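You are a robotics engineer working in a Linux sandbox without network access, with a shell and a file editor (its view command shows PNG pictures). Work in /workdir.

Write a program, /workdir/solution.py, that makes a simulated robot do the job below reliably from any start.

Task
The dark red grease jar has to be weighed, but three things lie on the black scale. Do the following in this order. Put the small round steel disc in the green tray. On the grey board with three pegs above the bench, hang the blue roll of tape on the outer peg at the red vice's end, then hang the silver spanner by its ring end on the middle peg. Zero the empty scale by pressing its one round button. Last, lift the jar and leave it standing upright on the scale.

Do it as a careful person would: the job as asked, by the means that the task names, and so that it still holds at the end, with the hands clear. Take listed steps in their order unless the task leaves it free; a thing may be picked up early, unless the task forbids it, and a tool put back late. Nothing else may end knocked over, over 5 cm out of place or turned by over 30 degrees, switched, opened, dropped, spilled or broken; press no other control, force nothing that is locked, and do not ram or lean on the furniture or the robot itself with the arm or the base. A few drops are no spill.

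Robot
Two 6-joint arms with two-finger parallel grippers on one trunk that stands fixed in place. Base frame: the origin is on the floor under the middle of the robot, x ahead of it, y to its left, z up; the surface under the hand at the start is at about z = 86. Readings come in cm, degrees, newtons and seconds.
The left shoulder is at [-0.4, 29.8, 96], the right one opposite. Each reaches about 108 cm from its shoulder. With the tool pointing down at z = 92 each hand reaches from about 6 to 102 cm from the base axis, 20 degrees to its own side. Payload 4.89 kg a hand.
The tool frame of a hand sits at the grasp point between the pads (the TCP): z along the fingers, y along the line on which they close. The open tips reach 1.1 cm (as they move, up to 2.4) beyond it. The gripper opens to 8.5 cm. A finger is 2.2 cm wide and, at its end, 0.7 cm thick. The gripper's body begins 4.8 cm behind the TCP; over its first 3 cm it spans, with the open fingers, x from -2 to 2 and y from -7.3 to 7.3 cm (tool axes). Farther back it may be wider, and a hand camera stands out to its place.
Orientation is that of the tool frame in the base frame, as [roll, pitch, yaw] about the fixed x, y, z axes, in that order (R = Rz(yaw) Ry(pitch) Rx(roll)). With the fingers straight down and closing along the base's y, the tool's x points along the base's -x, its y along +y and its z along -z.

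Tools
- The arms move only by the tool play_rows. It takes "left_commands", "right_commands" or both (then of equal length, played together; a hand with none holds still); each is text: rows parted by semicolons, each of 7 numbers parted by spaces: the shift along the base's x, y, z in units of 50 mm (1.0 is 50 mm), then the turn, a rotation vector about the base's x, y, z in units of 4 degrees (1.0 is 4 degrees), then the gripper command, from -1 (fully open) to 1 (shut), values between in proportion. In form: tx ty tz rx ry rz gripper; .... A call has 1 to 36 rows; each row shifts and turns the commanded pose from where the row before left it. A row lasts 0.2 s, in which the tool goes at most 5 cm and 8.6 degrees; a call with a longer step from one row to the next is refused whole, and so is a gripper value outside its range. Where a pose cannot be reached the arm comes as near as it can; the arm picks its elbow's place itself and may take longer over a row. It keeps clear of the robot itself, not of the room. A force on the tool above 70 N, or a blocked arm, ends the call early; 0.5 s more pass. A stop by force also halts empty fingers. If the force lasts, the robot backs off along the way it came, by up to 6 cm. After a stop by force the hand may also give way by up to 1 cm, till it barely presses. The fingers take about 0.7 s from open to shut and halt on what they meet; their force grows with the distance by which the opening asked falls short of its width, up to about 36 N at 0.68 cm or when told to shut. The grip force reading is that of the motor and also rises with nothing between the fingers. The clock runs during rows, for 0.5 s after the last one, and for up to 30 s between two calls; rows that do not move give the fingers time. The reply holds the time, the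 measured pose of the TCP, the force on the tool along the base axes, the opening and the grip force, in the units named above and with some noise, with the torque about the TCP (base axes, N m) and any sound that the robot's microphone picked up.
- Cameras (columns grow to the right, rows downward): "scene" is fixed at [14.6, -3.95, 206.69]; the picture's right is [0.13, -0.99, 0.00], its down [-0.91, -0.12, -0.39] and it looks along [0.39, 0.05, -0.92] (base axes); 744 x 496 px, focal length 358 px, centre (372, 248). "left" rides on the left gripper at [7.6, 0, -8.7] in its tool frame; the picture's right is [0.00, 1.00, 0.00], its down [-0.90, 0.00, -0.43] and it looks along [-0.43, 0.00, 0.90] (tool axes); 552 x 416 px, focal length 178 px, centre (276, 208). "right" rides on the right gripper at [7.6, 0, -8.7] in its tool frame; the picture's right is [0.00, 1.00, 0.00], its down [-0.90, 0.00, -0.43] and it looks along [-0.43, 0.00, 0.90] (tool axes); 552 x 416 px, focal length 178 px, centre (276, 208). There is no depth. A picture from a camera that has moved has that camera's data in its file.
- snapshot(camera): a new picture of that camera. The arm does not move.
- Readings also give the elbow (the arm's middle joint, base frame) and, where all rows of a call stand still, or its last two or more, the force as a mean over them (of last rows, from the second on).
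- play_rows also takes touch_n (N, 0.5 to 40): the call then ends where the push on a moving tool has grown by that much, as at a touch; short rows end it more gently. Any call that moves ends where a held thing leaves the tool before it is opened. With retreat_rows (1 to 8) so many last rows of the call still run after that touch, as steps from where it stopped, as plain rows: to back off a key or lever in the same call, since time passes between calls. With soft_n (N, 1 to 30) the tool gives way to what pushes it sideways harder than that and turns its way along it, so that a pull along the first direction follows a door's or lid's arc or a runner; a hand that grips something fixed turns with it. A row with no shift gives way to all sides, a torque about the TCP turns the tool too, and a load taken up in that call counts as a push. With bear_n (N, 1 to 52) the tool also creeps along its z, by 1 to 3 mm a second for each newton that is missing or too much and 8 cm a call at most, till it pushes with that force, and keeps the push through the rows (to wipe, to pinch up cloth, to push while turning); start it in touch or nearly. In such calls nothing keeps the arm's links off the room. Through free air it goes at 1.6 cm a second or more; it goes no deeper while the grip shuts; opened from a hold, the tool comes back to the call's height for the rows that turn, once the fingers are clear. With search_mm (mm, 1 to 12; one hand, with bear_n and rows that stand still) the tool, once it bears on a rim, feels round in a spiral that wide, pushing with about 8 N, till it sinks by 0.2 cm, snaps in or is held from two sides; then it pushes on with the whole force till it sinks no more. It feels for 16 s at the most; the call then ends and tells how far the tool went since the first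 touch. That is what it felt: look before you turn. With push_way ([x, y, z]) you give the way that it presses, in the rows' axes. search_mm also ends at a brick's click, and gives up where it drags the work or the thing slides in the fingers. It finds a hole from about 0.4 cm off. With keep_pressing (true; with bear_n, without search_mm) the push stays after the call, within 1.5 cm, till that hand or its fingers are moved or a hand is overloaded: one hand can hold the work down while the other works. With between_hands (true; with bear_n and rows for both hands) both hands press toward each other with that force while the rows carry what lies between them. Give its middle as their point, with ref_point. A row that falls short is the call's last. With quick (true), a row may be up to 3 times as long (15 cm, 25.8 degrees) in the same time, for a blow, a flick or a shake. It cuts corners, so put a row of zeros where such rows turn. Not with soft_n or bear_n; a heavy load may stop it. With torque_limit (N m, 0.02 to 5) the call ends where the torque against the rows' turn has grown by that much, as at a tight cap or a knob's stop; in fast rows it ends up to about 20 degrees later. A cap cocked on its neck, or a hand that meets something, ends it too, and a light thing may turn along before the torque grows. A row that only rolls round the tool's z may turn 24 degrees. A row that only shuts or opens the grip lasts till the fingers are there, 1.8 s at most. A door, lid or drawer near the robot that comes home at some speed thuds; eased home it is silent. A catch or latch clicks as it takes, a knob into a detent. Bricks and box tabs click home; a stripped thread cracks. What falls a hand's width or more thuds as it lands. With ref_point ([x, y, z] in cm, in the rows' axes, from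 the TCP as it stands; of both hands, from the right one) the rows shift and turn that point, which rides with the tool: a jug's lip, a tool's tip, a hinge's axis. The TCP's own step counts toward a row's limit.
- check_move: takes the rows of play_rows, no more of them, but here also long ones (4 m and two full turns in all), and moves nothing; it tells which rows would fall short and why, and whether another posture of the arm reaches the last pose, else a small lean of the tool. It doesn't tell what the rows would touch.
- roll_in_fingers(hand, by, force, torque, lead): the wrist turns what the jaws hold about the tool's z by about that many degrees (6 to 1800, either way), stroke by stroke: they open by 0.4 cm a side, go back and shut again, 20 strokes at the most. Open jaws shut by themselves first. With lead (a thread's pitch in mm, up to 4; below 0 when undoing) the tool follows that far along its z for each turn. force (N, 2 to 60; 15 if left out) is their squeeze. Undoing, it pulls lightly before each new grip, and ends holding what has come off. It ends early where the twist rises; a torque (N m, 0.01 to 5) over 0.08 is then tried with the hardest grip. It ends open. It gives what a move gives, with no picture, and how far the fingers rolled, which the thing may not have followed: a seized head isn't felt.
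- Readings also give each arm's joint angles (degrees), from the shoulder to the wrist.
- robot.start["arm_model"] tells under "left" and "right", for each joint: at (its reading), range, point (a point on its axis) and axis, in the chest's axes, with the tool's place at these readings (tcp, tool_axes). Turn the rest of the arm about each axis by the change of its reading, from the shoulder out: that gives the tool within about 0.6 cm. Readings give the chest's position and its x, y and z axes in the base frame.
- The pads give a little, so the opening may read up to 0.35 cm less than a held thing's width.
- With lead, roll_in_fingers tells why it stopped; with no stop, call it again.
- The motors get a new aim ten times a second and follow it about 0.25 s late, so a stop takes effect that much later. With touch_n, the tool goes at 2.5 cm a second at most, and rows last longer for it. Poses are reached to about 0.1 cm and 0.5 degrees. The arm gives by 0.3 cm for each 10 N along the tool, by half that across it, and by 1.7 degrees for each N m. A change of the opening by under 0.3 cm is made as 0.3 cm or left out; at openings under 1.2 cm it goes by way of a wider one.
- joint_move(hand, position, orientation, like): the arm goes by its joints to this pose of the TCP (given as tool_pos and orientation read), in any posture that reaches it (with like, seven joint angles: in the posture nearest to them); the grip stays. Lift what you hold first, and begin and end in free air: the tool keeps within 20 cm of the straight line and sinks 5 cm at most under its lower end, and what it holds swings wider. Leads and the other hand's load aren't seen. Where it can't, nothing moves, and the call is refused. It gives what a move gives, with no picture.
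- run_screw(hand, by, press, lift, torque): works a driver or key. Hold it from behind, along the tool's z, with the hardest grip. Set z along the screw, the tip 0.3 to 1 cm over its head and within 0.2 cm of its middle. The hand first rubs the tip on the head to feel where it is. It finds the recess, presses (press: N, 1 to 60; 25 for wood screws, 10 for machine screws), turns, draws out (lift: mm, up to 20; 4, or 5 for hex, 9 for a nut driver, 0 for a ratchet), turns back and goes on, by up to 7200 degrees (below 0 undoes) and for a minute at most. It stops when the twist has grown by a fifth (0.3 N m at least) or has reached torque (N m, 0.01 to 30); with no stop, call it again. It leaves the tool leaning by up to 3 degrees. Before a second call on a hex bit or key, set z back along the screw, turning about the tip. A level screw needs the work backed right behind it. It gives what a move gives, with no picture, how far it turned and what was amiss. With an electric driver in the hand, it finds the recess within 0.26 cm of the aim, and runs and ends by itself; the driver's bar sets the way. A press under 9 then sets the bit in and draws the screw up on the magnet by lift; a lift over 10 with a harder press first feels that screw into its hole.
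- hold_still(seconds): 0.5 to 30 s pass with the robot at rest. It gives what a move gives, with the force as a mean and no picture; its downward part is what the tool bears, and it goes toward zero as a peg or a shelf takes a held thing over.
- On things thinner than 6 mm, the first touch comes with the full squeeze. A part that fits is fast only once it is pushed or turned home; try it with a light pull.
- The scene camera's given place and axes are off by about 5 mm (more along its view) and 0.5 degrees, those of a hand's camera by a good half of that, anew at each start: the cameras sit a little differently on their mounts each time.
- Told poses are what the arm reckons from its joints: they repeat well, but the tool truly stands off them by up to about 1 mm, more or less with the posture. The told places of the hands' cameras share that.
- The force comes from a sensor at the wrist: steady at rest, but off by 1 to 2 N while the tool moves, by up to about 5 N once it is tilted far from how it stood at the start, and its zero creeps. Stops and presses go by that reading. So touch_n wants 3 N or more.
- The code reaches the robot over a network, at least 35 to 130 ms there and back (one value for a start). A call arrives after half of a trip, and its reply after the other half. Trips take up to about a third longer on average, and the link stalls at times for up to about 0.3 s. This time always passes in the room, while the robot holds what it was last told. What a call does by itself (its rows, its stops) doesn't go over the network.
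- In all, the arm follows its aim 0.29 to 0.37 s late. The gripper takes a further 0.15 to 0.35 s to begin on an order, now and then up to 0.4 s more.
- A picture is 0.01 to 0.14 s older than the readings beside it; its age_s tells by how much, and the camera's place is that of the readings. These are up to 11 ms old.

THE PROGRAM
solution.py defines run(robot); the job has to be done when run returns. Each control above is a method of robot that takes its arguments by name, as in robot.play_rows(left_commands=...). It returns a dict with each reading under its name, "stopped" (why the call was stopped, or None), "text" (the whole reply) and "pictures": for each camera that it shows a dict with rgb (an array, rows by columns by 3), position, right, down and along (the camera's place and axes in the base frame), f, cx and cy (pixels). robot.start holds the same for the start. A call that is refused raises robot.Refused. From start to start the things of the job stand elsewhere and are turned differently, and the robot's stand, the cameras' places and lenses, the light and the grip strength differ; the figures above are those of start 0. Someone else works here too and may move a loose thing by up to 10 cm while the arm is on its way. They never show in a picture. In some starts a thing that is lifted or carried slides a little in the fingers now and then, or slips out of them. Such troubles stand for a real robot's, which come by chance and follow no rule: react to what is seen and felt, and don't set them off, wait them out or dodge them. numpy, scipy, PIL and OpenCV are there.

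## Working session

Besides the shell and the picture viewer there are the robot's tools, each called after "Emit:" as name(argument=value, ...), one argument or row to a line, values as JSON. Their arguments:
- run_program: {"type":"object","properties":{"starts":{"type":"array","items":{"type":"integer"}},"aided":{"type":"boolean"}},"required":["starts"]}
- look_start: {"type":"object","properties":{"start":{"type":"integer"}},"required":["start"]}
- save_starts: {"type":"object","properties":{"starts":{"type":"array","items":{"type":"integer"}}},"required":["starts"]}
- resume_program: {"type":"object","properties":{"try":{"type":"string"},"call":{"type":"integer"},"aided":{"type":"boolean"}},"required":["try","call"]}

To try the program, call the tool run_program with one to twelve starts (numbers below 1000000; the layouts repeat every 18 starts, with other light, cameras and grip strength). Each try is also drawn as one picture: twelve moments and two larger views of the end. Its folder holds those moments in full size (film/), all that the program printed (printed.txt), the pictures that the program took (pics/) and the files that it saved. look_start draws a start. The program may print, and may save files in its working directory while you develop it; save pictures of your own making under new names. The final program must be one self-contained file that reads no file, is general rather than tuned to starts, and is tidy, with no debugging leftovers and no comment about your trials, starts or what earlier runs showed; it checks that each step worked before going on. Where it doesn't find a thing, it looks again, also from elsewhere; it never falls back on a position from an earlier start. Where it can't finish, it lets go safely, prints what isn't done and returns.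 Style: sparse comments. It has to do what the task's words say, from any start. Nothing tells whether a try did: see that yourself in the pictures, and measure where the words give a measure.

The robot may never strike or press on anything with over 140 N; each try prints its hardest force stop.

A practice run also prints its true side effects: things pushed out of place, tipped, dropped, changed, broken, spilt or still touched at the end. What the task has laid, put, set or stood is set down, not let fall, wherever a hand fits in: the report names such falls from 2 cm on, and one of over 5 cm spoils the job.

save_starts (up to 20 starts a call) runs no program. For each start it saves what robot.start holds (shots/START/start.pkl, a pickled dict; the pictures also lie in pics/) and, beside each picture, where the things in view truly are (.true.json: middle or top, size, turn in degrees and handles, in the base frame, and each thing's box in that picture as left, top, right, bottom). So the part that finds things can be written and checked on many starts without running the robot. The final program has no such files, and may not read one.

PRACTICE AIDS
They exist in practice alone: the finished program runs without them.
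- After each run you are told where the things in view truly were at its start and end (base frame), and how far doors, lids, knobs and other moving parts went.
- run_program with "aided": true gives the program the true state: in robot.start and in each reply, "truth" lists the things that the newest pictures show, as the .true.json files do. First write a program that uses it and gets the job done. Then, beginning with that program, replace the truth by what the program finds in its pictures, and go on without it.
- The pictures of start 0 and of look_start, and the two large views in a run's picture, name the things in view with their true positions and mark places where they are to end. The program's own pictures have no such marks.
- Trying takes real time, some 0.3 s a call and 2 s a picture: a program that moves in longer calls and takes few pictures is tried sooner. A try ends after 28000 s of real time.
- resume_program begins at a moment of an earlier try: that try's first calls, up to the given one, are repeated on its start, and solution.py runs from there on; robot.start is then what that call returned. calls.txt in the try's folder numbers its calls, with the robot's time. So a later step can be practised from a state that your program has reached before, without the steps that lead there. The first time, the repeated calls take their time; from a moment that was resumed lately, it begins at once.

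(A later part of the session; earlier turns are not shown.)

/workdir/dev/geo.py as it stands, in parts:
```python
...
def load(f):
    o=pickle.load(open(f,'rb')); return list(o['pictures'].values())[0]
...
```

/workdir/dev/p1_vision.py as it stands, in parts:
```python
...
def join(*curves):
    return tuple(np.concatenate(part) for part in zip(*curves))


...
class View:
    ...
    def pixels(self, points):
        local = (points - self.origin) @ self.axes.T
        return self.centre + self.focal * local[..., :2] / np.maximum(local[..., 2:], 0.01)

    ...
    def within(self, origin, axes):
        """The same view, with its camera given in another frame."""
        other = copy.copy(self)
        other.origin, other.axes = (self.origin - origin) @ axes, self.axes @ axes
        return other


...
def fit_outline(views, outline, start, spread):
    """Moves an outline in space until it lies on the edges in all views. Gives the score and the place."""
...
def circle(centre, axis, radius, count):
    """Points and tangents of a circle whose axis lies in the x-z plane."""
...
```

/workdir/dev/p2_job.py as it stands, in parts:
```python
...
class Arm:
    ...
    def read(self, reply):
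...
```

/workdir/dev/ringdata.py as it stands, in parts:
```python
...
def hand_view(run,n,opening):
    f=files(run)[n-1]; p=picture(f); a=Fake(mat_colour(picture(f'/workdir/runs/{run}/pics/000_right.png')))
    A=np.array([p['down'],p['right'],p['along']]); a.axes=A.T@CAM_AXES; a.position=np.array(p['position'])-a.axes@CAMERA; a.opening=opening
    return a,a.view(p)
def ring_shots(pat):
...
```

```bash
cd /workdir && sed -n '421,$p' dev/p2_job.py
```

```text
            self.note(thing, seen)
            if thing is not JAR:
                place = self.grip_point(thing, grip)
            if thing is SPANNER:
                spin += np.clip(wrap(seen.yaw + 180 - spin), -4, 4)
            if arm.move(place + height * UP, spin, lift, at, step=0.3, touch=6):
                raise Setback(f'the hand met something over the {thing.name}')
        if to_surface:
            if not arm.lower(-0.1 - 0.03 * lift, 1.6):
                raise Setback(f'the fingers did not find the surface beside the {thing.name}')
            arm.shift(UP * (grip.height + (tips(grip.width) - at)[2]))
        arm.set_opening(0)
        if abs(arm.opening - grip.width) > 0.3:
            arm.set_opening(grip.opening)
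            raise Setback(f'the fingers missed the {thing.name}')
        arm.load, arm.grip = thing, grip

    def set_down(self, arm, place, surface):
        thing, grip = arm.load, arm.grip
        at = tips(grip.width)
        hover = min(arm.point(at)[2], surface + grip.height + 1.8)
        if (arm.move(xyz(place + grip.offset * turn(arm.spin + 180), hover), at=at, step=0.4, touch=8)
                or not arm.lower(-0.1, 2.7, force=5 if thing is JAR else 3)):
            arm.shift(3 * UP, step=1)
            raise Setback(f'the {thing.name} did not come to rest where it should')
        self.where[thing] = Spot(0, place, arm.spin + 180 if thing is SPANNER else 0, surface)
        arm.set_opening(grip.opening - 0.3)
        arm.shift((9 if thing is DISC else 5.5) * UP, step=2)

    def put_back(self, arm):
        """Sets the held thing down where it came from."""
        thing, grip = arm.load, arm.grip
        place, spot = self.grip_point(thing, grip), self.where[thing]
        stance = self.stance(arm, place, grip.opening, self.stances(arm, thing), (thing,))
        self.travel(arm, place + 4 * UP, *stance, tips(grip.width))
        self.set_down(arm, spot.place, spot.base)

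    def take_spanner_deep(self, arm):
        """Slides its ring end out over the scale's edge, where the fingers can reach well past the thin shaft."""
        scale, columns = self.where[SCALE], self.columns((SCALE, SPANNER))
        ledges = [(along + side * 1j * PAN_SIZE[1] / 2, side * 90) for side in (1, -1) for along in np.arange(-3, 7.1)]
        ledges += [(PAN_SIZE[0] / 2 + 1j * along, 0) for along in np.arange(-5, 5.1)]
        ledges = [(scale.place + (edge - 1.45 * turn(yaw)) * turn(scale.yaw), scale.yaw + yaw) for edge, yaw in ledges]

        def cost(ledge):
            place, spin = ledge[0], self.ring_spin(arm, ledge[1])
            return (sum(self.crowding(arm, xyz(place + out * turn(ledge[1]), BENCH + height), spin, 0, 3.2, columns)
                        for out, height in ((0, PAN_HEIGHT), (DEEP_GRIP.offset, 0.5)))
                    + 0.1 * abs(place - self.where[SPANNER].place) + 0.01 * abs(spin - arm.spin) + abs(wrap(ledge[1] + 180 - spin)))

        place, yaw = min(ledges, key=cost)
        on_pan = self.where[SPANNER].base > BENCH
        arm.shift((0.4 if on_pan else 3) * UP, step=1)
        self.travel(arm, xyz(place, BENCH + PAN_HEIGHT + (0.4 if on_pan else 1.8)), self.ring_spin(arm, yaw), 0,
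                    tips(SPANNER.grip.width), (SCALE,) * on_pan)
        self.set_down(arm, place, BENCH + PAN_HEIGHT)
        self.grasp(arm, SPANNER, DEEP_GRIP)

    def recover(self, setback):
        """Leaves the hands empty and free."""
        for arm in self.arms:
            if arm.load and not isinstance(setback, Slip):
                with contextlib.suppress(Setback):
                    self.put_back(arm)
            if arm.load:
                self.where[arm.load] = Spot(0, flat(arm.point(tips(0))), 0, BENCH)
                arm.set_opening(arm.grip.opening)
            if arm.lift < 45 and arm.position[2] < BENCH + 25:
                arm.shift(5 * UP, step=1.5)

    def persist(self, step):
        for self.setbacks in range(TRIES):
            try:
                return step()
            except Setback as setback:
                print(f'Trying again: {setback}.')
                self.recover(setback)
        raise Failure(f'it went wrong {TRIES} times')

    # ------------------------------------------------------------ the steps

    def store_disc(self):
        arm, floor = self.right, BENCH + TRAY_FLOOR
        if self.where[SCALE].score < SCALE.score or not self.setbacks:
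            self.find(arm, SCALE)
        if self.setbacks > 3 and self.disc_in_tray(arm):
            return
        self.pick(arm, DISC)
        arm.shift(3 * UP, step=1)
        for _ in range(3):
            place = xyz(self.where[TRAY].place, floor)
            self.travel(arm, place + 9 * UP, *self.stance(arm, place, DISC.grip.opening, STANCES, (DISC,)), tips(DISC.grip.width))
            tray = self.still_there(TRAY, arm.view(), 2.0)
            if tray:
                break
            self.find(arm, TRAY)
        else:
            raise Setback('the tray does not stay in place')
        self.note(TRAY, tray)
        self.set_down(arm, tray.place, floor)
        view = arm.view()
        if not (self.still_there(TRAY, view, 1.5) and self.still_there(DISC, view, 1.5)) and not self.disc_in_tray(arm):
            raise Setback('the disc is not in the tray')

    def disc_in_tray(self, arm):
        self.find(arm, TRAY)
        self.find(arm, DISC)
        return inside(self.where[TRAY], TRAY_SIZE, self.where[DISC].place, -1)

    def hang(self, thing):
        arm, peg, way = self.right, self.pegs[thing], HANGING[thing]
        self.pick(arm, thing)
        if thing is SPANNER:
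            self.take_spanner_deep(arm)
        arm.shift(3 * UP, step=1)
        hold = Hold(0, tips(arm.grip.width) + [way.hoop.lever, 0, arm.grip.height - thing.height / 2], 0)
        sweep = [(*arm.position, spin, arm.lift) for spin in np.linspace(arm.spin, BOARD_SPIN, 25)]
        rise = self.rise_needed(arm, sweep, np.zeros(3), ())
        if rise > 0.3:
            arm.shift(rise * UP, step=2.5)
        arm.roll(BOARD_SPIN)
        arm.shift(UP * max(0, BENCH + 27 - arm.position[2]), step=3.5)
        self.leave_board(arm)
        try:
            for _ in range(4):
                hold = self.aim(arm, way, peg, hold)
                if self.thread(arm, way, peg, hold):
                    break
            else:
                raise Setback(f'the {thing.name} would not go on its peg')
        except Slip as slip:
            if arm.point(hold.middle)[0] < peg[0] - 1:
                raise
            print(f'At the peg {slip}.')
        arm.set_opening(way.release)
        arm.shift([-10, 0, -2 * (thing is SPANNER)], step=2)
        self.where[thing] = Spot(0, flat(peg) - 6, 0, BENCH)
        if not any(self.hangs(arm, thing, side) for side in (0, 5, -5)):
            raise Setback(f'the {thing.name} does not hang on its peg')
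        del self.where[thing]

    def in_hand(self, arm):
        return arm.view().within(arm.position, arm.axes)

    def carry_hoop(self, arm, hold, pose, **options):
        return arm.move(pose[:3], BOARD_SPIN, min(pose[3] - hold.pivot, 86), hold.middle, **options)

    def aim(self, arm, way, peg, hold):
        """Measures the hoop against the bare board, then again right before the peg's tip."""
        start = np.r_[peg, 0] + way.route[0]
        self.carry_hoop(arm, hold, start + [-1.5, 5, 0, 0], step=3.2)
        hold = track_hoop(self.in_hand(arm), way.hoop, hold, 20, 1.2)
        for _ in range(4):
            if hold.score < 0.36 or abs(hold.pivot) > 26:
                raise Setback('it sits badly in the fingers')
            self.carry_hoop(arm, hold, start, step=1.5)
            last, hold = hold, track_hoop(self.in_hand(arm), way.hoop, hold, 8, 0.6)
            if hold.score >= 0.36 and abs(flat(hold.middle - last.middle)) < 0.2:
                return hold
        raise Setback('it keeps sliding in the fingers')

    def thread(self, arm, way, peg, hold):
        """Follows the peg, yielding to what pushes sideways, and lets it take the weight; or backs out again."""
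        def seated():
            return fit_hoop(self.in_hand(arm), way.hoop, hold.middle, hold.pivot, 0.3).score > 0.26

        route = np.r_[peg, 0] + way.route
        poses = np.vstack([np.linspace(a, b, 2 + int(np.linalg.norm((b - a)[:3]) / 0.7))[1:] for a, b in zip(route, route[1:])])
        self.carry_hoop(arm, hold, route[0])
        free, give, passed = arm.force, np.zeros(4), [route[0]]
        for pose in poses:
            passed.append(pose + give)
            stopped = self.carry_hoop(arm, hold, passed[-1], step=0.2, touch=12)
            push = arm.force - free
            if stopped or push[0] < -7:
                break
            if np.hypot(*push[1:]) > 2.5:
                give[1:3] += np.clip(0.025 * push[1:], -0.2, 0.2)
        else:
            if seated() and arm.lower(*way.sink, step=0.08):
                return True
        for pose in passed[::-1]:
            self.carry_hoop(arm, hold, pose, step=0.4, touch=15)
        return False

    def hangs(self, arm, thing, side):
        peg, way = self.pegs[thing], HANGING[thing]
        if side:
            arm.move(peg + [-11, side, -5], BOARD_SPIN, 80)
        view = arm.view().within(peg + [0, 0, PEG_BEND[2]], BOARD_AXES)
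        return any(match([view], thing.shape, -way.below, 2.5, -depth, 0.12, way.yaws).score > way.score for depth in (4.5, 3, 6))

    def shows_zero(self, view):
        width = text_width(view, self.where[SCALE])
        return width is not None and width < 3.4

    def zero_scale(self):
        arm, top = self.right, BENCH + PAN_HEIGHT
        view = self.find(arm, SCALE)
        self.glance(view, self.scene())
        scale = self.where[SCALE]
        if not self.shows_zero(view):
            for thing in (DISC, TAPE, SPANNER, JAR):
                seen = self.spot(thing, view, scale.place, 13)
                if seen.score >= thing.score and seen.base > BENCH:
                    raise Failure(f'the {thing.name} is on the scale')
        place = scale.place + BUTTON_AT * turn(scale.yaw)
        arm.set_opening(0)
        self.travel(arm, xyz(place, top + 6), *self.stance(arm, xyz(place, top + 0.4), 0, STANCES), tips(0))
        button = match([arm.view()], BUTTON_SHAPE, place, 1.6, top, 0.08, (scale.yaw,))
        if button.score < 0.55:
            raise Setback('the button is not where it should be')
        arm.clicked = False
        for force in (20, 32, 44):
            if (arm.move(xyz(button.place, top + 1.0), at=tips(0), step=0.4, touch=6)
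                    or not arm.lower(0.6, 2.8, force=force, step=0.08)):
                raise Setback('the button was not felt')
            arm.shift((5 if arm.clicked else 1.5) * UP, step=1)
            if arm.clicked:
                break
        arm.rest(2.5)
        if not self.shows_zero(arm.view()):
            raise Setback('the scale does not show zero')

    def weigh_jar(self):
        def spare(arm):
            return min(arm.spare_reach(xyz(self.where[thing].place, BENCH + 24), tool_axes(0, 0)) for thing in (JAR, SCALE))

        self.glance(self.scene())
        arm, other = self.right, self.left
        if spare(self.right) < min(3, spare(self.left)):
            arm, other = other, arm
        if other.position[2] < BENCH + 45:
            other.park()
        self.pick(arm, JAR)
        arm.shift(3.6 * UP, step=1)
        arm.rest(0.5)
        seen = self.spot(SCALE, arm.view(), self.where[SCALE].place, 12, [self.where[SCALE].yaw + 5 * k for k in range(-6, 7)])
        if seen.score >= SCALE.score and abs(seen.place - self.where[SCALE].place) > 1.5:
            self.note(SCALE, seen)
        scale, top = self.where[SCALE], BENCH + PAN_HEIGHT
        place = scale.place + PAN_MIDDLE * turn(scale.yaw)
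        stance = self.stance(arm, xyz(place, top + JAR.grip.height), JAR.grip.width, [(arm.spin, 0), (0, 0)], (JAR, SCALE))
        self.travel(arm, xyz(place, top + JAR.grip.height + 1.8), *stance, tips(JAR.grip.width))
        self.set_down(arm, place, top)
        view = self.find(arm, JAR)
        if abs(self.where[JAR].place - place) > 2.5 or self.shows_zero(view):
            raise Setback('the jar does not stand on the pan')

    def withdraw(self):
        for arm in self.arms:
            if arm.lift > 45:
                self.leave_board(arm)
            if arm.position[2] < BENCH + 45 or arm.lift > 45:
                arm.park()


def run(robot):
    job = Job(robot)
    steps = [('put the disc in the tray', job.store_disc),
             ('hang the tape on the outer peg', lambda: job.hang(TAPE)),
             ('hang the spanner on the middle peg', lambda: job.hang(SPANNER)),
             ('zero the scale', job.zero_scale),
             ('stand the jar on the scale', job.weigh_jar)]
    try:
        job.survey()
        while steps:
            job.persist(steps[0][1])
            del steps[0]
    except (Failure, Setback, robot.Refused) as error:
        print(f'Giving up: {error}. Not done: {"; ".join(name for name, _ in steps)}.')
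        with contextlib.suppress(Setback, robot.Refused):
            job.recover(error)
    with contextlib.suppress(Setback, robot.Refused):
        job.withdraw()
    if not steps:
        print('Done.')
```

```bash
cd /workdir && cat dev/p3_log.py dev/ringdata.py dev/ed.py dev/ev.py dev/pics.py dev/build.sh; ls; ls dev; ls tries 2>/dev/null | tail -20
```

```text
import pickle as _pickle, inspect as _inspect, time as _time
_LOG = None; _N = [0, 0.0]
def _f(v):
    if isinstance(v, Thing): return v.name
    if isinstance(v, Arm): return v.side
    if isinstance(v, View): return 'V'
    if isinstance(v, (complex, np.complexfloating)): return '(%.2f %.2f)' % (v.real, v.imag)
    if isinstance(v, (float, np.floating)): return '%.2f' % v
    if isinstance(v, np.ndarray) and v.size > 9: return 'arr'
    if isinstance(v, (tuple, list, np.ndarray)): return '[' + ' '.join(_f(x) for x in v) + ']' if len(v) < 10 else 'seq'
    return str(v)[:60]
def _log(*a): print('%3d %5.1f' % tuple(_N), *a, file=_LOG, flush=True)
def _wrap(owner, name, show=(), state=False):
    fn = owner[name] if isinstance(owner, dict) else getattr(owner, name)
    def w(*a, **k):
        try: r = fn(*a, **k)
        except Exception as e:
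            _log(name, 'RAISED', repr(e)[:150]); raise
        extra = 'pos %s sp %.0f li %.0f F %s op %.2f' % (_f(a[0].position), a[0].spin, a[0].lift, np.round(a[0].force, 1), a[0].opening) if state else ''
        _log(name, *[_f(a[i]) for i in show if i < len(a)], *(['t%g' % k['touch']] if k.get('touch') else []), '->', _f(r), extra); return r
    if isinstance(owner, dict): owner[name] = w
    else: setattr(owner, name, w)
_wrap(Arm, 'move', (1,), True); _wrap(Arm, 'set_opening', (1,), True); _wrap(Arm, 'lower', (1, 2))
for _n, _s in (('spot', (1,)), ('still_there', (1,)), ('stance', (2,)), ('measure_peg', ()), ('thread', ()), ('hangs', (2,)), ('grasp', (1, 2)), ('note', (1, 2))): _wrap(Job, _n, _s)
for _n in ('find_pegs', 'track_hoop', 'text_width'): _wrap(globals(), _n)
_fit_hoop = fit_hoop
def fit_hoop(v, h, s, p, spread):
    r = _fit_hoop(v, h, s, p, spread)
    if spread < .35: _log('seated', _f(r))
    return r
_fit_outline = fit_outline
def fit_outline(v, o, s, spread):
    r = _fit_outline(v, o, s, spread)
    if o is peg_outline: _log('peg', _f(r))
    return r
_match = match
def match(views, shape, *a, **k):
    r = _match(views, shape, *a, **k)
    if shape is BUTTON_SHAPE or a[2] < 0 or a[1] > 40: _log('match', _f(r))
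    return r
class _Proxy:
    def __init__(s, r): s._r = r; s.start = r.start; s.Refused = r.Refused; s.pic = 0
    def __getattr__(s, name):
        def call(**k):
            o = getattr(s._r, name)(**k); _N[0] += 1; _N[1] = o.get('time_s', _N[1])
            if name == 'snapshot': s.pic += 1; _log('PIC', s.pic, k['camera'])
            notes = [l for l in o['text'].split('\n') if l.startswith('heard') or 'short' in l or 'limit' in l]
            if notes or (o.get('stopped') and 'as much as' not in o['stopped']): _log('TEXT', str(o.get('stopped'))[:120], str(notes)[:200])
            if 'truth' in o and 'right_tool_pos' in o and _J and _J[0].right.load:
                ld = _J[0].right.load; R = Rotation.from_euler('xyz', o['right_orientation'], degrees=True).as_matrix()
                for t in o['truth']:
                    if t['name'].endswith(ld.name): _log('HELD', ld.name, _f((np.array(t.get('centre', t.get('middle'))) - o['right_tool_pos']) @ R), 'op', o['right_opening'])
            return o
        return call
_J = []; _init = Job.__init__
def _init2(self, r): _init(self, r); _J.append(self)
Job.__init__ = _init2
_run = run
def run(robot):
    global _LOG
    _LOG = open('log.txt', 'w'); t = _time.process_time()
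    _run(_Proxy(robot)); print('sim %.0f s, cpu %.0f s' % (_N[1], _time.process_time() - t))
import sys,re,glob,json; sys.path.insert(0,'/workdir/dev')
import numpy as np
from PIL import Image
exec(open('/workdir/dev/p1_vision.py').read()); exec(open('/workdir/dev/p2_job.py').read())
from pics import files
def picture(f):
    j=json.load(open(f[:-4]+'.json')); j['rgb']=np.array(Image.open(f).convert('RGB'))
    return j
class Fake(Arm):
    def __init__(s,mat): s.mat=mat; s.side='right'
CAM_AXES=np.array([[-0.9026,0,-0.4305],[0,1,0],[-0.4305,0,0.9026]])
def hand_view(run,n,opening):
    f=files(run)[n-1]; p=picture(f); a=Fake(mat_colour(picture(f'/workdir/runs/{run}/pics/000_right.png')))
    A=np.array([p['down'],p['right'],p['along']]); a.axes=A.T@CAM_AXES; a.position=np.array(p['position'])-a.axes@CAMERA; a.opening=opening
    return a,a.view(p)
def ring_shots(pat):
    for d in sorted(glob.glob('/workdir/runs/'+pat)):
        run=d.split('/')[-1]; L=open(d+'/log.txt').read().split('\n'); held=None; pic=None; thing=None
        for l in L:
            w=l.replace('[',' ').replace(']',' ').split()
            if len(w)<4: continue
            if w[2]=='grasp': thing=w[4]; held=None
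            if w[2]=='HELD': held=np.array(w[4:7],float)
            if w[2]=='PIC': pic=int(w[3])
            if w[2] in('track_hoop','seated') and thing=='spanner':
                a,v=hand_view(run,pic,1.3); yield run,pic,w[2],v.within(a.position,a.axes),held
class Ed:
    def __init__(s,p): s.p='/workdir/dev/'+p; s.s=open(s.p).read()
    def __call__(s,a,b):
        assert s.s.count(a)==1,(s.s.count(a),a); s.s=s.s.replace(a,b)
    def __enter__(s): return s
    def __exit__(s,t,*a):
        if t is None: open(s.p,'w').write(s.s)
"""events of runs: python dev/ev.py 009"""
import sys,glob,re
for d in sorted(glob.glob(f'/workdir/runs/{sys.argv[1]}_start*')):
    L=open(d+'/log.txt').read().split('\n'); print('==',d.split('/')[-1])
    lastpos=''
    for i,l in enumerate(L):
        m=re.search(r'pos \[.*?\] sp \S+ li \S+',l)
        if 'RAISED' in l and (i==0 or 'RAISED' not in L[i-1]):
            nxt=next((re.search(r'pos \[.*?\]',x).group(0) for x in L[i:] if re.search(r'pos \[.*?\]',x)),'')
            print('  ',l[:100],'| from',lastpos,'| to',nxt)
        elif ('TEXT' in l and 'click' not in l and 'left the tool' not in l) or ('still_there' in l and 'None' in l) or re.search(r'(thread|hangs \w+|lower.*) -> False',l):
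            print('  ',re.sub(r'; the commanded.*\[',' [',l)[:170])
        if m: lastpos=m.group(0)
"""python dev/pics.py run n n n ... -> /tmp/a.png (PIC numbers of the log)"""
import sys,glob; sys.path.insert(0,'/workdir/dev')
from mont import mont
def files(run): return sorted(f for f in glob.glob(f'/workdir/runs/{run}/pics/*.png') if '/000_' not in f)
if __name__=='__main__':
    al=files(sys.argv[1]); ns=[int(a) for a in sys.argv[2:]]
    mont([al[n-1] for n in ns],'/tmp/a.png',3 if len(ns)>4 else 2, 0.8 if len(ns)>4 else 1)
cd /workdir/dev; cat p1_vision.py p2_job.py $@ > ../solution.py; python -m py_compile ../solution.py
__pycache__
dev
pics
runs
shots
solution.py
start0
aided.py
build.sh
data.py
ed.py
ev.py
geo.py
harness.py
lib0.py
mont.py
p1_vision.py
p2_job.py
p2_job_v1.py
p3_log.py
pics.py
ringdata.py
show.py
x_carry.py
```

```bash
cd /workdir && cat > /tmp/r1.py <<'E'
import sys; sys.path.insert(0,'/workdir/dev')
from ringdata import *
shots=list(ring_shots('013_*'))
tiles=[]
for run,pic,kind,v,held in shots:
    if held is None: continue
    c=held+[7.55,0,0]
    px=v.pixels(c[None])[0]
    r,cc=int(px[0]),int(px[1])
    crop=np.clip(v.rgb[r-30:r+30,cc-30:cc+30]*80,0,255).astype(np.uint8)
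    crop=cv2.resize(crop,None,fx=5,fy=5,interpolation=cv2.INTER_CUBIC)
    cv2.putText(crop,f'{run[-3:]} {pic} {kind[:5]}',(3,14),0,0.5,(255,255,0),1)
    tiles.append(crop); print(run,pic,kind,held)
while len(tiles)%4: tiles.append(tiles[0]*0)
Image.fromarray(np.vstack([np.hstack(tiles[i:i+4]) for i in range(0,len(tiles),4)])).save('/tmp/a.png')
E
python /tmp/r1.py; grep -n -A45 "grasp right spanner" runs/013_start35*/log.txt | tail -75 | cut -c1-170
```

```text
013_start25 34 track_hoop [-3.95  0.05  0.8 ]
013_start25 35 track_hoop [-3.93  0.1   0.75]
013_start25 36 seated [-3.98  0.07  0.73]
013_start26 36 track_hoop [-3.71  0.03  0.72]
013_start26 37 track_hoop [-3.79  0.12  0.72]
013_start26 38 seated [-3.72  0.12  0.73]
013_start35 31 track_hoop [-3.87  0.12  0.85]
013_start35 32 track_hoop [-3.84  0.1   0.81]
013_start35 33 seated [-3.85  0.11  0.97]
013_start38 31 track_hoop [-3.95  0.09  0.9 ]
013_start38 32 track_hoop [-3.91  0.1   0.82]
013_start38 33 seated [-3.9   0.1   0.83]
187:103 160.8 grasp right spanner -> None 
188-104 161.7 HELD spanner [0.15 0.12 2.03] op 1.37
189-104 161.7 move [46.81 -11.07 90.64] -> False pos [46.80 -11.06 90.63] sp -83 li 0 F [ 0.4 -0.2 -0.8] op 1.37
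190-105 163.4 HELD spanner [0.22 0.13 2.05] op 1.37
191-105 163.4 move [37.12 -3.30 88.22] -> False pos [37.06 -3.33 90.65] sp -90 li 0 F [ 0.3 -0.4 -0.7] op 1.37
192-106 164.2 HELD spanner [0.15 0.06 2.01] op 1.37
193-106 164.2 move [37.12 -3.30 88.24] t8 -> False pos [37.15 -3.25 90.61] sp -90 li 0 F [ 0.4 -0.4 -0.6] op 1.37
194-107 166.2 HELD spanner [0.15 0.05 2.01] op 1.37
195-107 166.2 move [37.15 -3.25 87.91] t3 -> True pos [37.15 -3.25 90.21] sp -90 li 0 F [ 0.  -0.3 -0.4] op 1.37
196-107 166.2 lower -0.10 2.70 -> True 
197-108 167.5 set_opening 2.90 -> None pos [37.15 -3.25 90.21] sp -90 li -0 F [0.1 0.1 0.3] op 2.88
198-109 168.8 move [37.15 -3.25 95.71] -> False pos [37.13 -3.28 95.74] sp -90 li -0 F [ 0.1  0.3 -0.2] op 2.88
199-109 168.8 stance [37.12 0.50 86.35] -> [-90.00 0] 
200-110 170.2 set_opening 3.20 -> None pos [37.11 -3.28 95.73] sp -90 li -0 F [-0.1 -0.2 -0.6] op 3.19
201-111 171.1 move [37.12 0.50 93.32] -> False pos [37.13 0.50 95.70] sp -90 li 0 F [-0.4 -0.1  0.1] op 3.19
202-112 171.1 PIC 29 right
203-112 171.1 still_there spanner -> [0.76 (37.06 -2.92) 89.96 87.80] 
204-112 171.1 note spanner [0.76 (37.06 -2.92) 89.96 87.80] -> None 
205-113 174.5 move [37.07 0.88 89.70] t6 -> False pos [37.07 0.88 92.08] sp -90 li 0 F [-0.4 -0.2  0.4] op 3.19
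206-114 174.5 PIC 30 right
207-114 174.5 still_there spanner -> [0.73 (37.04 -3.03) 89.67 87.80] 
208-114 174.5 note spanner [0.73 (37.04 -3.03) 89.67 87.80] -> None 
209-115 177.7 move [37.06 0.77 86.35] t6 -> False pos [37.03 0.70 88.65] sp -90 li 0 F [-0.4  0.5  0.4] op 3.19
210-116 179.2 set_opening 0 -> None pos [37.03 0.70 88.66] sp -90 li 0 F [-0.4  0.5  0.3] op 1.29
211:116 179.2 grasp right spanner -> None 
212-117 180.7 HELD spanner [-3.82 0.16 0.65] op 1.29
213-117 180.7 move [37.03 0.70 91.66] -> False pos [37.06 0.72 91.73] sp -90 li 0 F [ 0.3 -0.2 -1. ] op 1.29
214-118 182.4 HELD spanner [-3.82 0.12 0.58] op 1.29
215-118 182.4 move [37.06 0.72 103.25] -> False pos [37.00 0.72 103.29] sp -90 li 0 F [-0.2 -0.3 -1. ] op 1.29
216-119 185.9 HELD spanner [-3.74 0.12 0.66] op 1.29
217-120 187.2 HELD spanner [-3.74 0.09 0.65] op 1.29
218-120 187.2 move [37.03 0.76 113.00] -> False pos [37.02 0.72 112.94] sp 173 li -0 F [ 0.1  0.  -0.7] op 1.29
219-121 191.4 TEXT None ['right hand out of reach, approached as far as the arm can: row 17 (row 17: joint 3 at its end (1 is at the shoulder); short by 1.0 cm and 1.0 de
220-121 191.4 HELD spanner [-3.87 0.12 0.85] op 1.29
221-121 191.4 move [91.05 9.14 133.55] -> False pos [84.68 8.87 129.33] sp 173 li 51 F [-1.1 -1.7 -1.5] op 1.29
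222-122 191.4 PIC 31 right
223-122 191.4 track_hoop -> [0.48 [3.57 -0.14 0.77] -4] 
224-123 193.8 HELD spanner [-3.84 0.10 0.81] op 1.29
225-123 193.8 move [92.55 4.14 133.55] -> False pos [89.96 4.43 131.00] sp 173 li 59 F [-2.  -0.7 -1.2] op 1.29
226-124 193.8 PIC 32 right
227-124 193.8 track_hoop -> [0.37 [3.68 -0.10 0.61] 0] 
228-125 195.1 TEXT None ['right hand out of reach, approached as far as the arm can: row 1 (row 1: joint 3 at its end (1 is at the shoulder); short by 0.2 cm and 4.0 degr
229-125 195.1 HELD spanner [-3.93 0.08 0.80] op 1.29
230-125 195.1 move [92.55 4.14 133.55] -> False pos [89.96 4.30 130.85] sp 173 li 58 F [-1.5 -1.4 -1.5] op 1.29
231-126 196.9 HELD spanner [-3.87 0.07 0.80] op 1.29
232-126 196.9 move [93.06 4.14 133.19] t12 -> False pos [89.84 4.17 130.46] sp 173 li 57 F [-1.8 -1.9 -1. ] op 1.29
233-127 197.8 TEXT None ['right hand out of reach, approached as far as the arm can: row 1 (row 1: joint 3 at its end (1 is at the shoulder); short by 0.3 cm and 1.0 degr
234-127 197.8 HELD spanner [-3.88 0.08 0.80] op 1.29
235-127 197.8 move [93.57 4.14 132.83] t12 -> False pos [89.84 4.18 130.47] sp 173 li 57 F [-1.9 -1.7 -1. ] op 1.29
236-128 198.9 TEXT None ['right hand out of reach, approached as far as the arm can: row 2 (row 2: joint 3 at its end (1 is at the shoulder); short by 0.3 cm and 0.0 degr
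237-128 198.9 HELD spanner [-3.84 0.10 0.80] op 1.29
238-128 198.9 move [94.08 4.14 132.47] t12 -> False pos [89.92 4.11 130.34] sp 173 li 57 F [-2.1 -1.4 -1.7] op 1.29
239-129 200.2 TEXT None ['right hand out of reach, approached as far as the arm can: row 3 (row 3: joint 3 at its end (1 is at the shoulder); short by 0.4 cm and 0.0 degr
240-129 200.2 HELD spanner [-3.85 0.05 0.76] op 1.29
241-129 200.2 move [94.59 4.14 132.11] t12 -> False pos [90.06 4.06 130.02] sp 173 li 57 F [-1.8 -1.3 -1.5] op 1.29
242-130 203.4 HELD spanner [-3.87 0.15 1.03] op 1.29
243-130 203.4 move [94.94 4.14 131.89] t12 -> False pos [92.61 4.40 128.81] sp 173 li 64 F [1.9 1.2 2.4] op 1.29
244-131 204.7 HELD spanner [-3.90 0.10 0.97] op 1.29
245-131 204.7 move [95.29 4.21 131.77] t12 -> False pos [93.69 4.63 128.59] sp 173 li 72 F [-2.4 -1.6 -1.6] op 1.29
246-132 205.9 HELD spanner [-3.88 0.16 0.95] op 1.29
247-132 205.9 move [95.66 4.21 131.74] t12 -> False pos [94.23 4.57 128.28] sp 173 li 77 F [-1.8 -2.6 -1.3] op 1.29
248-133 207.2 HELD spanner [-3.84 0.12 1.05] op 1.29
249-133 207.2 move [96.04 4.21 131.72] t12 -> False pos [94.98 4.55 128.13] sp 173 li 82 F [-2.  -1.8 -1.2] op 1.29
250-134 208.6 HELD spanner [-3.90 0.09 1.06] op 1.29
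251-134 208.6 move [96.64 4.21 131.72] t12 -> False pos [95.47 4.49 128.09] sp 173 li 83 F [-2.1 -1.3 -1.7] op 1.29
252-135 209.5 TEXT None ['right hand out of reach, approached as far as the arm can: row 1 (row 1: joint 3 at its end (1 is at the shoulder); short by 0.4 cm and 1.0 degr
253-135 209.5 HELD spanner [-3.83 0.16 0.96] op 1.29
254-135 209.5 move [97.24 4.21 131.72] t12 -> False pos [95.46 4.47 128.11] sp 173 li 83 F [-2.3 -1.4 -2. ] op 1.29
255-136 210.7 TEXT None ['right hand out of reach, approached as far as the arm can: row 2 (row 2: joint 3 at its end (1 is at the shoulder); short by 0.4 cm and 0.0 degr
256-136 210.7 HELD spanner [-3.85 0.11 0.97] op 1.29
```

View /tmp/a.png

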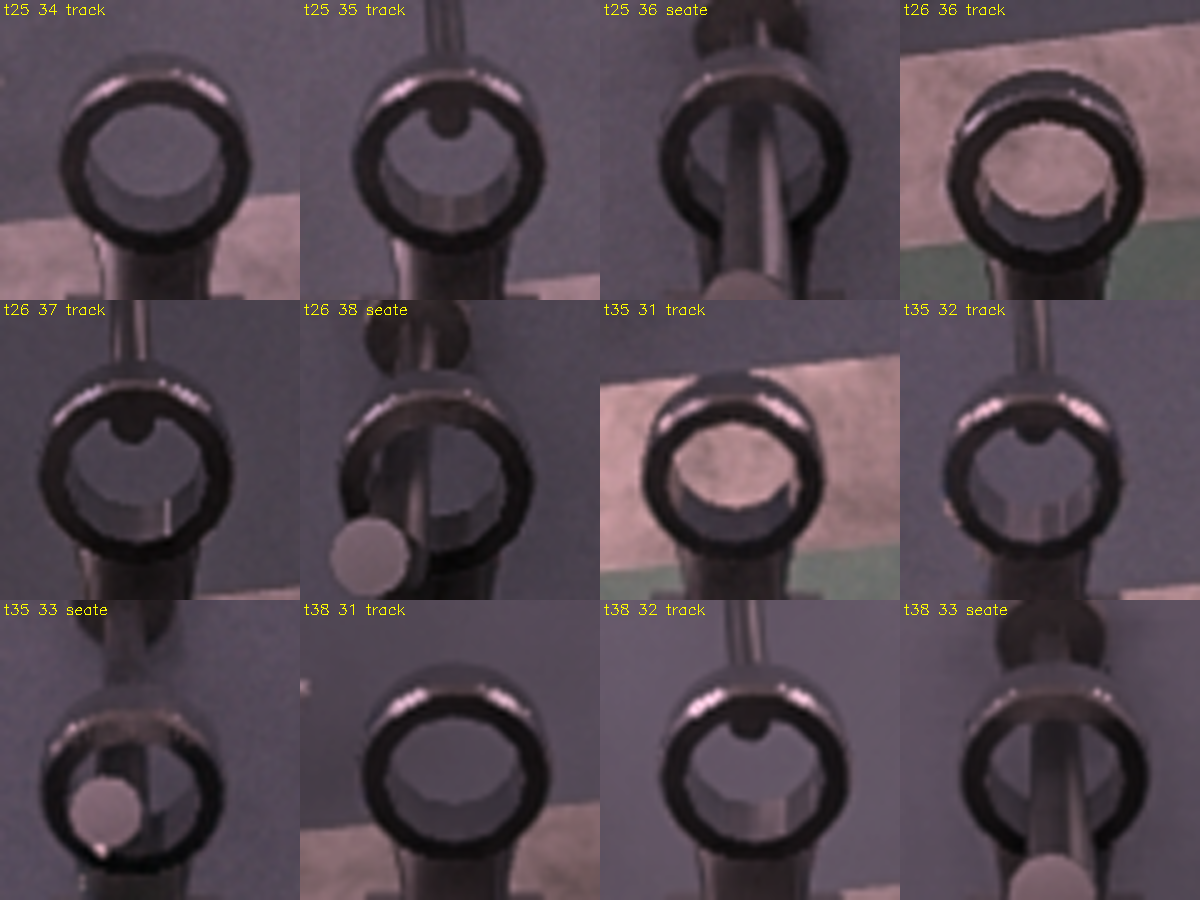

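```bash
cd /workdir && cat dev/data.py | head -40; python - <<'E'
import json,glob
for s in range(18):
    fs=glob.glob(f'/workdir/shots/{s}/pics/*scene*.true.json') or glob.glob(f'/workdir/shots/{s}/*scene*.true.json')
    if not fs: print(s,'none'); continue
    t=json.load(open(fs[0]))
    t=t if isinstance(t,list) else t.get('things',t)
    print(s,[(x['name'][:14],x.get('centre',x.get('middle',x.get('top')))) for x in t if 'peg' in x['name'] or 'vice' in x['name'] or 'board' in x['name']])
E
grep -h "measure_peg" runs/0{08,09,12,13}_*/log.txt | awk '{print $5,$6,$7}' | paste - - | sort | uniq | head -40
```

```text
import pickle, glob, numpy as np, re
RUNS={int(re.search(r'start(\d+)',d).group(1)):d for d in ['/workdir/runs/004_start0']+sorted(glob.glob('/workdir/runs/00[56]_start*'))}
def start(k): return pickle.load(open(f'/workdir/shots/{k}/start.pkl','rb'))
def shots(k,pat):
    for f in sorted(glob.glob(f'{RUNS[k]}/*_{pat}.pkl')):
        o=pickle.load(open(f,'rb')); o['file']=f; o['pic']=list(o['pictures'].values())[0]; yield o
def at(o,name):
    t=o['all'][name]; return np.array(t.get('centre',t.get('top')),float)
0 [('right peg', [93.0, -12.0, 132.3]), ('middle peg', [93.0, 4.0, 132.3])]
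1 [('right peg', [98.0, -12.0, 132.3]), ('middle peg', [98.0, 4.0, 132.3])]
2 [('right peg', [93.0, -12.0, 132.3]), ('middle peg', [93.0, 4.0, 132.3])]
3 [('right peg', [93.0, -12.0, 132.3]), ('middle peg', [93.0, 4.0, 132.3])]
4 [('right peg', [93.0, -12.0, 132.3]), ('middle peg', [93.0, 4.0, 132.3])]
5 [('right peg', [98.0, -17.0, 132.3]), ('middle peg', [98.0, -1.0, 132.3])]
6 [('right peg', [93.0, -12.0, 132.3]), ('middle peg', [93.0, 4.0, 132.3])]
7 [('right peg', [93.0, -17.0, 132.3]), ('middle peg', [93.0, -1.0, 132.3])]
8 [('right peg', [98.0, -12.0, 132.3]), ('middle peg', [98.0, 4.0, 132.3])]
9 [('right peg', [98.0, -12.0, 132.3]), ('middle peg', [98.0, 4.0, 132.3])]
10 [('right peg', [98.0, -12.0, 132.3]), ('middle peg', [98.0, 4.0, 132.3])]
11 [('right peg', [93.0, -12.0, 132.3]), ('middle peg', [93.0, 4.0, 132.3])]
12 [('right peg', [98.0, -12.0, 132.3]), ('middle peg', [98.0, 4.0, 132.3])]
13 [('right peg', [93.0, -17.0, 132.3]), ('middle peg', [93.0, -1.0, 132.3])]
14 [('right peg', [98.0, -12.0, 132.3]), ('middle peg', [98.0, 4.0, 132.3])]
15 [('right peg', [93.0, -12.0, 132.3]), ('middle peg', [93.0, 4.0, 132.3])]
16 [('right peg', [93.0, -17.0, 132.3]), ('middle peg', [93.0, -1.0, 132.3])]
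17 [('right peg', [98.0, -12.0, 132.3]), ('middle peg', [98.0, 4.0, 132.3])]
[88.43 3.85 133.26]	[88.44 -12.17 133.26]
[88.47 3.95 133.14]	[88.44 -12.06 133.16]
[88.48 -1.08 132.98]	[88.48 -17.07 133.00]
[88.48 -1.15 133.24]	[88.48 -17.13 133.22]
[88.48 -1.15 133.24]	[88.49 -17.13 133.23]
[88.51 3.93 133.25]	[88.49 -12.09 133.25]
[88.54 3.86 133.04]	[88.54 -12.12 133.04]
[88.56 4.04 133.27]	[88.50 -11.95 133.32]
[88.68 3.82 132.99]	[88.66 -12.20 133.00]
[88.70 3.83 132.96]	[88.71 -12.17 132.95]
[88.72 3.84 132.95]	[88.72 -12.17 132.96]
[88.74 3.87 132.65]	[88.73 -12.15 132.66]
[88.91 4.14 133.42]	[88.92 -11.86 133.45]
[89.08 3.72 132.88]	[89.06 -12.29 132.87]
[89.16 -1.15 132.84]	[89.13 -17.17 132.84]
[93.45 4.04 133.14]	[93.45 -11.94 133.13]
[93.48 4.05 133.12]	[93.44 -11.98 133.10]
[93.57 3.92 132.97]	[93.54 -12.08 132.98]
[93.72 -0.72 132.86]	[93.71 -16.72 132.86]
[93.88 4.03 132.63]	[93.88 -11.98 132.62]
[93.90 3.79 132.73]	[93.92 -12.19 132.74]
[93.94 3.66 132.64]	[93.91 -12.32 132.66]
[93.94 4.14 132.57]	[93.95 -11.85 132.57]
[94.02 4.16 132.54]	[93.97 -11.88 132.58]
[94.11 3.89 132.99]	[94.05 -12.10 133.00]
[94.26 4.03 132.57]	[94.26 -11.98 132.55]
```

```bash
cd /workdir && cat > /tmp/r2.py <<'E'
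import sys; sys.path.insert(0,'/workdir/dev')
from ringdata import *
shots=[s for s in ring_shots('013_*') if s[4] is not None]
def variant(ri,ro,far_in,far_out,shaft,th=0.84):
    def outline_for(pivot):
        out,_,axis=Rotation.from_euler('y',pivot,degrees=True).as_matrix().T
        half=axis*th/2
        def outline(eye):
            cs=[circle(-half,axis,r,32) for r in (ri,ro)]
            for radius,side,use in((ri,-1,far_in),(ro,1,far_out)):
                if use:
                    p,t=circle(half,axis,radius,32); sh=side*((eye-p)*(p-half)).sum(1)>0; cs.append((p[sh],t[sh]))
            if shaft:
                s=np.outer(np.linspace(-1.3,-2.2,6),out); cs+=[(s+[0,y,0],np.tile(out,(6,1))) for y in(-shaft,shaft)]
            return join(*cs)
        return outline
    return outline_for
for name,var in [('now',variant(.68,1.07,1,1,.66)),('near',variant(.68,1.07,0,0,0)),('near.72',variant(.72,1.05,0,0,0)),('near.75',variant(.75,1.05,0,0,0)),('near.78',variant(.78,1.05,0,0,0)),('.75+fi',variant(.75,1.05,1,0,0)),('.75all',variant(.75,1.05,1,1,0)),('.75 sh.6',variant(.75,1.05,0,0,.6)),('.75 sh.7',variant(.75,1.05,0,0,.7))]:
    res=[];dd=[]
    for run,pic,kind,v,held in shots:
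        c=held+[7.55,0,0]
        s,p=fit_outline([v],var(0),c,0.8); res.append(s); dd.append(p-c)
    print(name.ljust(9),np.round(res,2),'\n   dx',np.round(np.array(dd)[:,0],2),'\n   dz',np.round(np.array(dd)[:,2],2))
E
python /tmp/r2.py
```

```text
now       [0.44 0.39 0.27 0.47 0.36 0.32 0.46 0.37 0.33 0.45 0.37 0.29] 
   dx [-0.02 -0.16  0.02 -0.08 -0.11 -0.22 -0.1  -0.58 -0.16  0.19  0.19  0.18] 
   dz [-0.13  0.16 -0.05 -0.37 -0.16 -0.08 -0.18  0.72 -0.48 -0.7  -0.72 -0.8 ]
near      [0.53 0.48 0.37 0.59 0.43 0.39 0.57 0.47 0.45 0.53 0.45 0.38] 
   dx [ 0.27 -0.11  0.19 -0.02  0.13 -0.21 -0.14 -0.08 -0.06  0.14 -0.26 -0.02] 
   dz [ 0.08  0.8  -0.14  0.27  0.16 -0.08  0.69 -0.22 -0.74  0.16  0.08 -0.14]
near.72   [0.65 0.59 0.5  0.65 0.57 0.49 0.63 0.58 0.56 0.64 0.59 0.53] 
   dx [ 0.05  0.02  0.08 -0.11 -0.1  -0.21 -0.13 -0.43 -0.42 -0.1  -0.18 -0.14] 
   dz [-0.24 -0.16 -0.1  -0.27 -0.16  0.   -0.03  0.46  0.03 -0.1   0.05 -0.03]
near.75   [0.72 0.67 0.57 0.72 0.64 0.55 0.68 0.64 0.62 0.73 0.67 0.59] 
   dx [-0.02 -0.02  0.03 -0.18 -0.11 -0.18 -0.4  -0.5  -0.48 -0.16 -0.19 -0.18] 
   dz [-0.06 -0.05  0.   -0.14 -0.08 -0.08  0.45  0.62  0.16  0.02  0.08  0.03]
near.78   [0.75 0.7  0.6  0.77 0.68 0.56 0.71 0.66 0.64 0.77 0.71 0.64] 
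   dx [-0.06 -0.08 -0.03 -0.24 -0.16 -0.22 -0.48 -0.54 -0.56 -0.24 -0.3  -0.24] 
   dz [0.06 0.11 0.16 0.03 0.03 0.02 0.64 0.75 0.34 0.21 0.34 0.18]
.75+fi    [0.72 0.67 0.51 0.71 0.61 0.49 0.67 0.57 0.49 0.69 0.61 0.53] 
   dx [-0.03 -0.02  0.03 -0.18 -0.11 -0.18 -0.38 -0.51 -0.48 -0.16 -0.19 -0.18] 
   dz [ 0.   -0.03  0.02 -0.11 -0.08 -0.08  0.43  0.67  0.16  0.05  0.1   0.05]
.75all    [0.66 0.6  0.48 0.71 0.56 0.46 0.63 0.52 0.46 0.63 0.55 0.49] 
   dx [-0.03 -0.03  0.03 -0.1  -0.08 -0.18 -0.3  -0.53 -0.48 -0.16 -0.22 -0.16] 
   dz [ 0.    0.    0.02 -0.27 -0.13 -0.08  0.29  0.72  0.16  0.05  0.18  0.03]
.75 sh.6  [0.61 0.56 0.48 0.61 0.54 0.46 0.57 0.54 0.52 0.61 0.57 0.5 ] 
   dx [-0.02 -0.02  0.03 -0.18 -0.11 -0.18 -0.4  -0.5  -0.48 -0.16 -0.19 -0.18] 
   dz [-0.06 -0.05  0.   -0.14 -0.08 -0.08  0.45  0.62  0.16  0.02  0.08  0.03]
.75 sh.7  [0.61 0.56 0.48 0.61 0.54 0.46 0.57 0.54 0.52 0.61 0.57 0.5 ] 
   dx [-0.02 -0.02  0.03 -0.18 -0.11 -0.18 -0.4  -0.5  -0.48 -0.16 -0.19 -0.18] 
   dz [-0.06 -0.05  0.   -0.14 -0.08 -0.08  0.45  0.62  0.16  0.02  0.08  0.03]
```

```bash
cd /workdir && cat > /tmp/r3.py <<'E'
exec(open('/tmp/r2.py').read().split('for name,var')[0])
for ri in(.76,.79,.82,.85):
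  for ro in (1.03,1.07,1.11,1.15):
    var=variant(ri,ro,1,0,0)
    res=[];dd=[]
    for run,pic,kind,v,held in shots:
        c=held+[7.55,0,0]
        s,p=fit_outline([v],var(0),c,0.9); res.append(s); dd.append(p-c)
    print(ri,ro,np.round(np.mean(res),3),np.round(res,2),'d',np.round(np.median(dd,0),2))
E
python /tmp/r3.py
```

```text
0.76 1.03 0.623 [0.73 0.68 0.53 0.73 0.63 0.5  0.69 0.58 0.51 0.71 0.63 0.54] d [-0.14 -0.07  0.  ]
0.76 1.07 0.598 [0.71 0.64 0.51 0.7  0.61 0.49 0.66 0.56 0.49 0.68 0.6  0.52] d [-0.25 -0.07  0.22]
0.76 1.11 0.552 [0.66 0.6  0.45 0.65 0.56 0.45 0.64 0.52 0.45 0.63 0.54 0.47] d [-0.35 -0.08  0.45]
0.76 1.15 0.499 [0.6  0.54 0.38 0.58 0.5  0.41 0.61 0.49 0.4  0.57 0.49 0.41] d [-0.4  -0.08  0.63]
0.79 1.03 0.604 [0.71 0.66 0.52 0.7  0.61 0.47 0.68 0.57 0.5  0.68 0.61 0.53] d [-0.23 -0.07  0.14]
0.79 1.07 0.616 [0.72 0.67 0.53 0.72 0.62 0.49 0.68 0.58 0.52 0.7  0.62 0.54] d [-0.31 -0.07  0.35]
0.79 1.11 0.592 [0.71 0.65 0.51 0.7  0.6  0.48 0.65 0.54 0.49 0.67 0.59 0.52] d [-0.39 -0.08  0.52]
0.79 1.15 0.55 [0.66 0.6  0.46 0.65 0.56 0.45 0.64 0.5  0.45 0.63 0.54 0.47] d [-0.5  -0.08  0.77]
0.82 1.03 0.557 [0.66 0.62 0.49 0.64 0.55 0.42 0.64 0.53 0.48 0.62 0.56 0.49] d [-0.3  -0.08  0.32]
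0.82 1.07 0.596 [0.7  0.65 0.52 0.69 0.59 0.47 0.65 0.56 0.51 0.68 0.6  0.53] d [-0.39 -0.08  0.54]
0.82 1.11 0.602 [0.71 0.66 0.53 0.71 0.61 0.48 0.65 0.52 0.52 0.69 0.61 0.54] d [-0.45 -0.08  0.72]
0.82 1.15 0.581 [0.7  0.64 0.51 0.69 0.59 0.48 0.63 0.48 0.5  0.66 0.58 0.51] d [-0.54 -0.08  0.9 ]
0.85 1.03 0.487 [0.58 0.55 0.42 0.56 0.48 0.34 0.56 0.46 0.43 0.55 0.49 0.43] d [-0.31 -0.08  0.47]
0.85 1.07 0.546 [0.65 0.61 0.48 0.64 0.54 0.41 0.59 0.5  0.48 0.61 0.56 0.49] d [-0.45 -0.08  0.72]
0.85 1.11 0.577 [0.69 0.64 0.52 0.68 0.58 0.46 0.58 0.47 0.5  0.67 0.59 0.52] d [-0.53 -0.08  0.79]
0.85 1.15 0.582 [0.7  0.65 0.52 0.7  0.6  0.48 0.58 0.46 0.49 0.67 0.59 0.53] d [-0.57 -0.08  0.97]
```

```bash
cd /workdir && cat > /tmp/r4.py <<'E'
import sys; sys.path.insert(0,'/workdir/dev')
from ringdata import *
def tape_shots(pat):
    for d in sorted(glob.glob('/workdir/runs/'+pat)):
        run=d.split('/')[-1]; L=open(d+'/log.txt').read().split('\n'); held=None; pic=None; thing=None
        for l in L:
            w=l.replace('[',' ').replace(']',' ').split()
            if len(w)<4: continue
            if w[2]=='HELD': held=np.array(w[4:7],float); thing=w[3]
            if w[2]=='PIC': pic=int(w[3])
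            if w[2] in('track_hoop','seated') and thing=='tape':
                a,v=hand_view(run,pic,6.1); yield run,pic,w[2],v.within(a.position,a.axes),held
shots=list(tape_shots('013_*'))
def variant(radii,far_in,far_out,th=1.9):
    half=np.array([0,0,th/2]); axis=np.array([0,0,1.])
    def outline(eye):
        cs=[circle(-half,axis,r,32) for r in radii]
        for radius,side,use in((radii[0],-1,far_in),(radii[-1],1,far_out)):
            if use:
                p,t=circle(half,axis,radius,32); sh=side*((eye-p)*(p-half)).sum(1)>0; cs.append((p[sh],t[sh]))
        return join(*cs)
    return outline
for name,var in [('now',variant((1.72,2.05,3.1),1,1)),('no far out',variant((1.72,2.05,3.1),1,0))]:
    res=[];dd=[]
    for run,pic,kind,v,held in shots:
        s,p=fit_outline([v],var,held,0.9); res.append(s); dd.append(p-held)
    print(name,np.round(res,2),'\n dx',np.round(np.array(dd)[:,0],2),'\n dz',np.round(np.array(dd)[:,2],2))
E
python /tmp/r4.py
```

```text
now [0.65 0.66 0.64 0.65 0.66 0.64 0.65 0.67 0.66 0.67 0.67 0.64] 
 dx [ 0.07  0.05  0.07 -0.14 -0.07 -0.13 -0.25 -0.34 -0.34 -0.02  0.04  0.  ] 
 dz [-0.34 -0.36 -0.29 -0.27 -0.32 -0.36  0.36  0.4   0.43 -0.09 -0.18 -0.13]
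no far out [0.63 0.64 0.61 0.62 0.63 0.61 0.63 0.64 0.63 0.64 0.65 0.61] 
 dx [ 0.09  0.05  0.07 -0.14 -0.07 -0.13 -0.31 -0.4  -0.34 -0.02  0.04  0.  ] 
 dz [-0.36 -0.36 -0.29 -0.27 -0.32 -0.36  0.41  0.47  0.43 -0.09 -0.18 -0.13]
```

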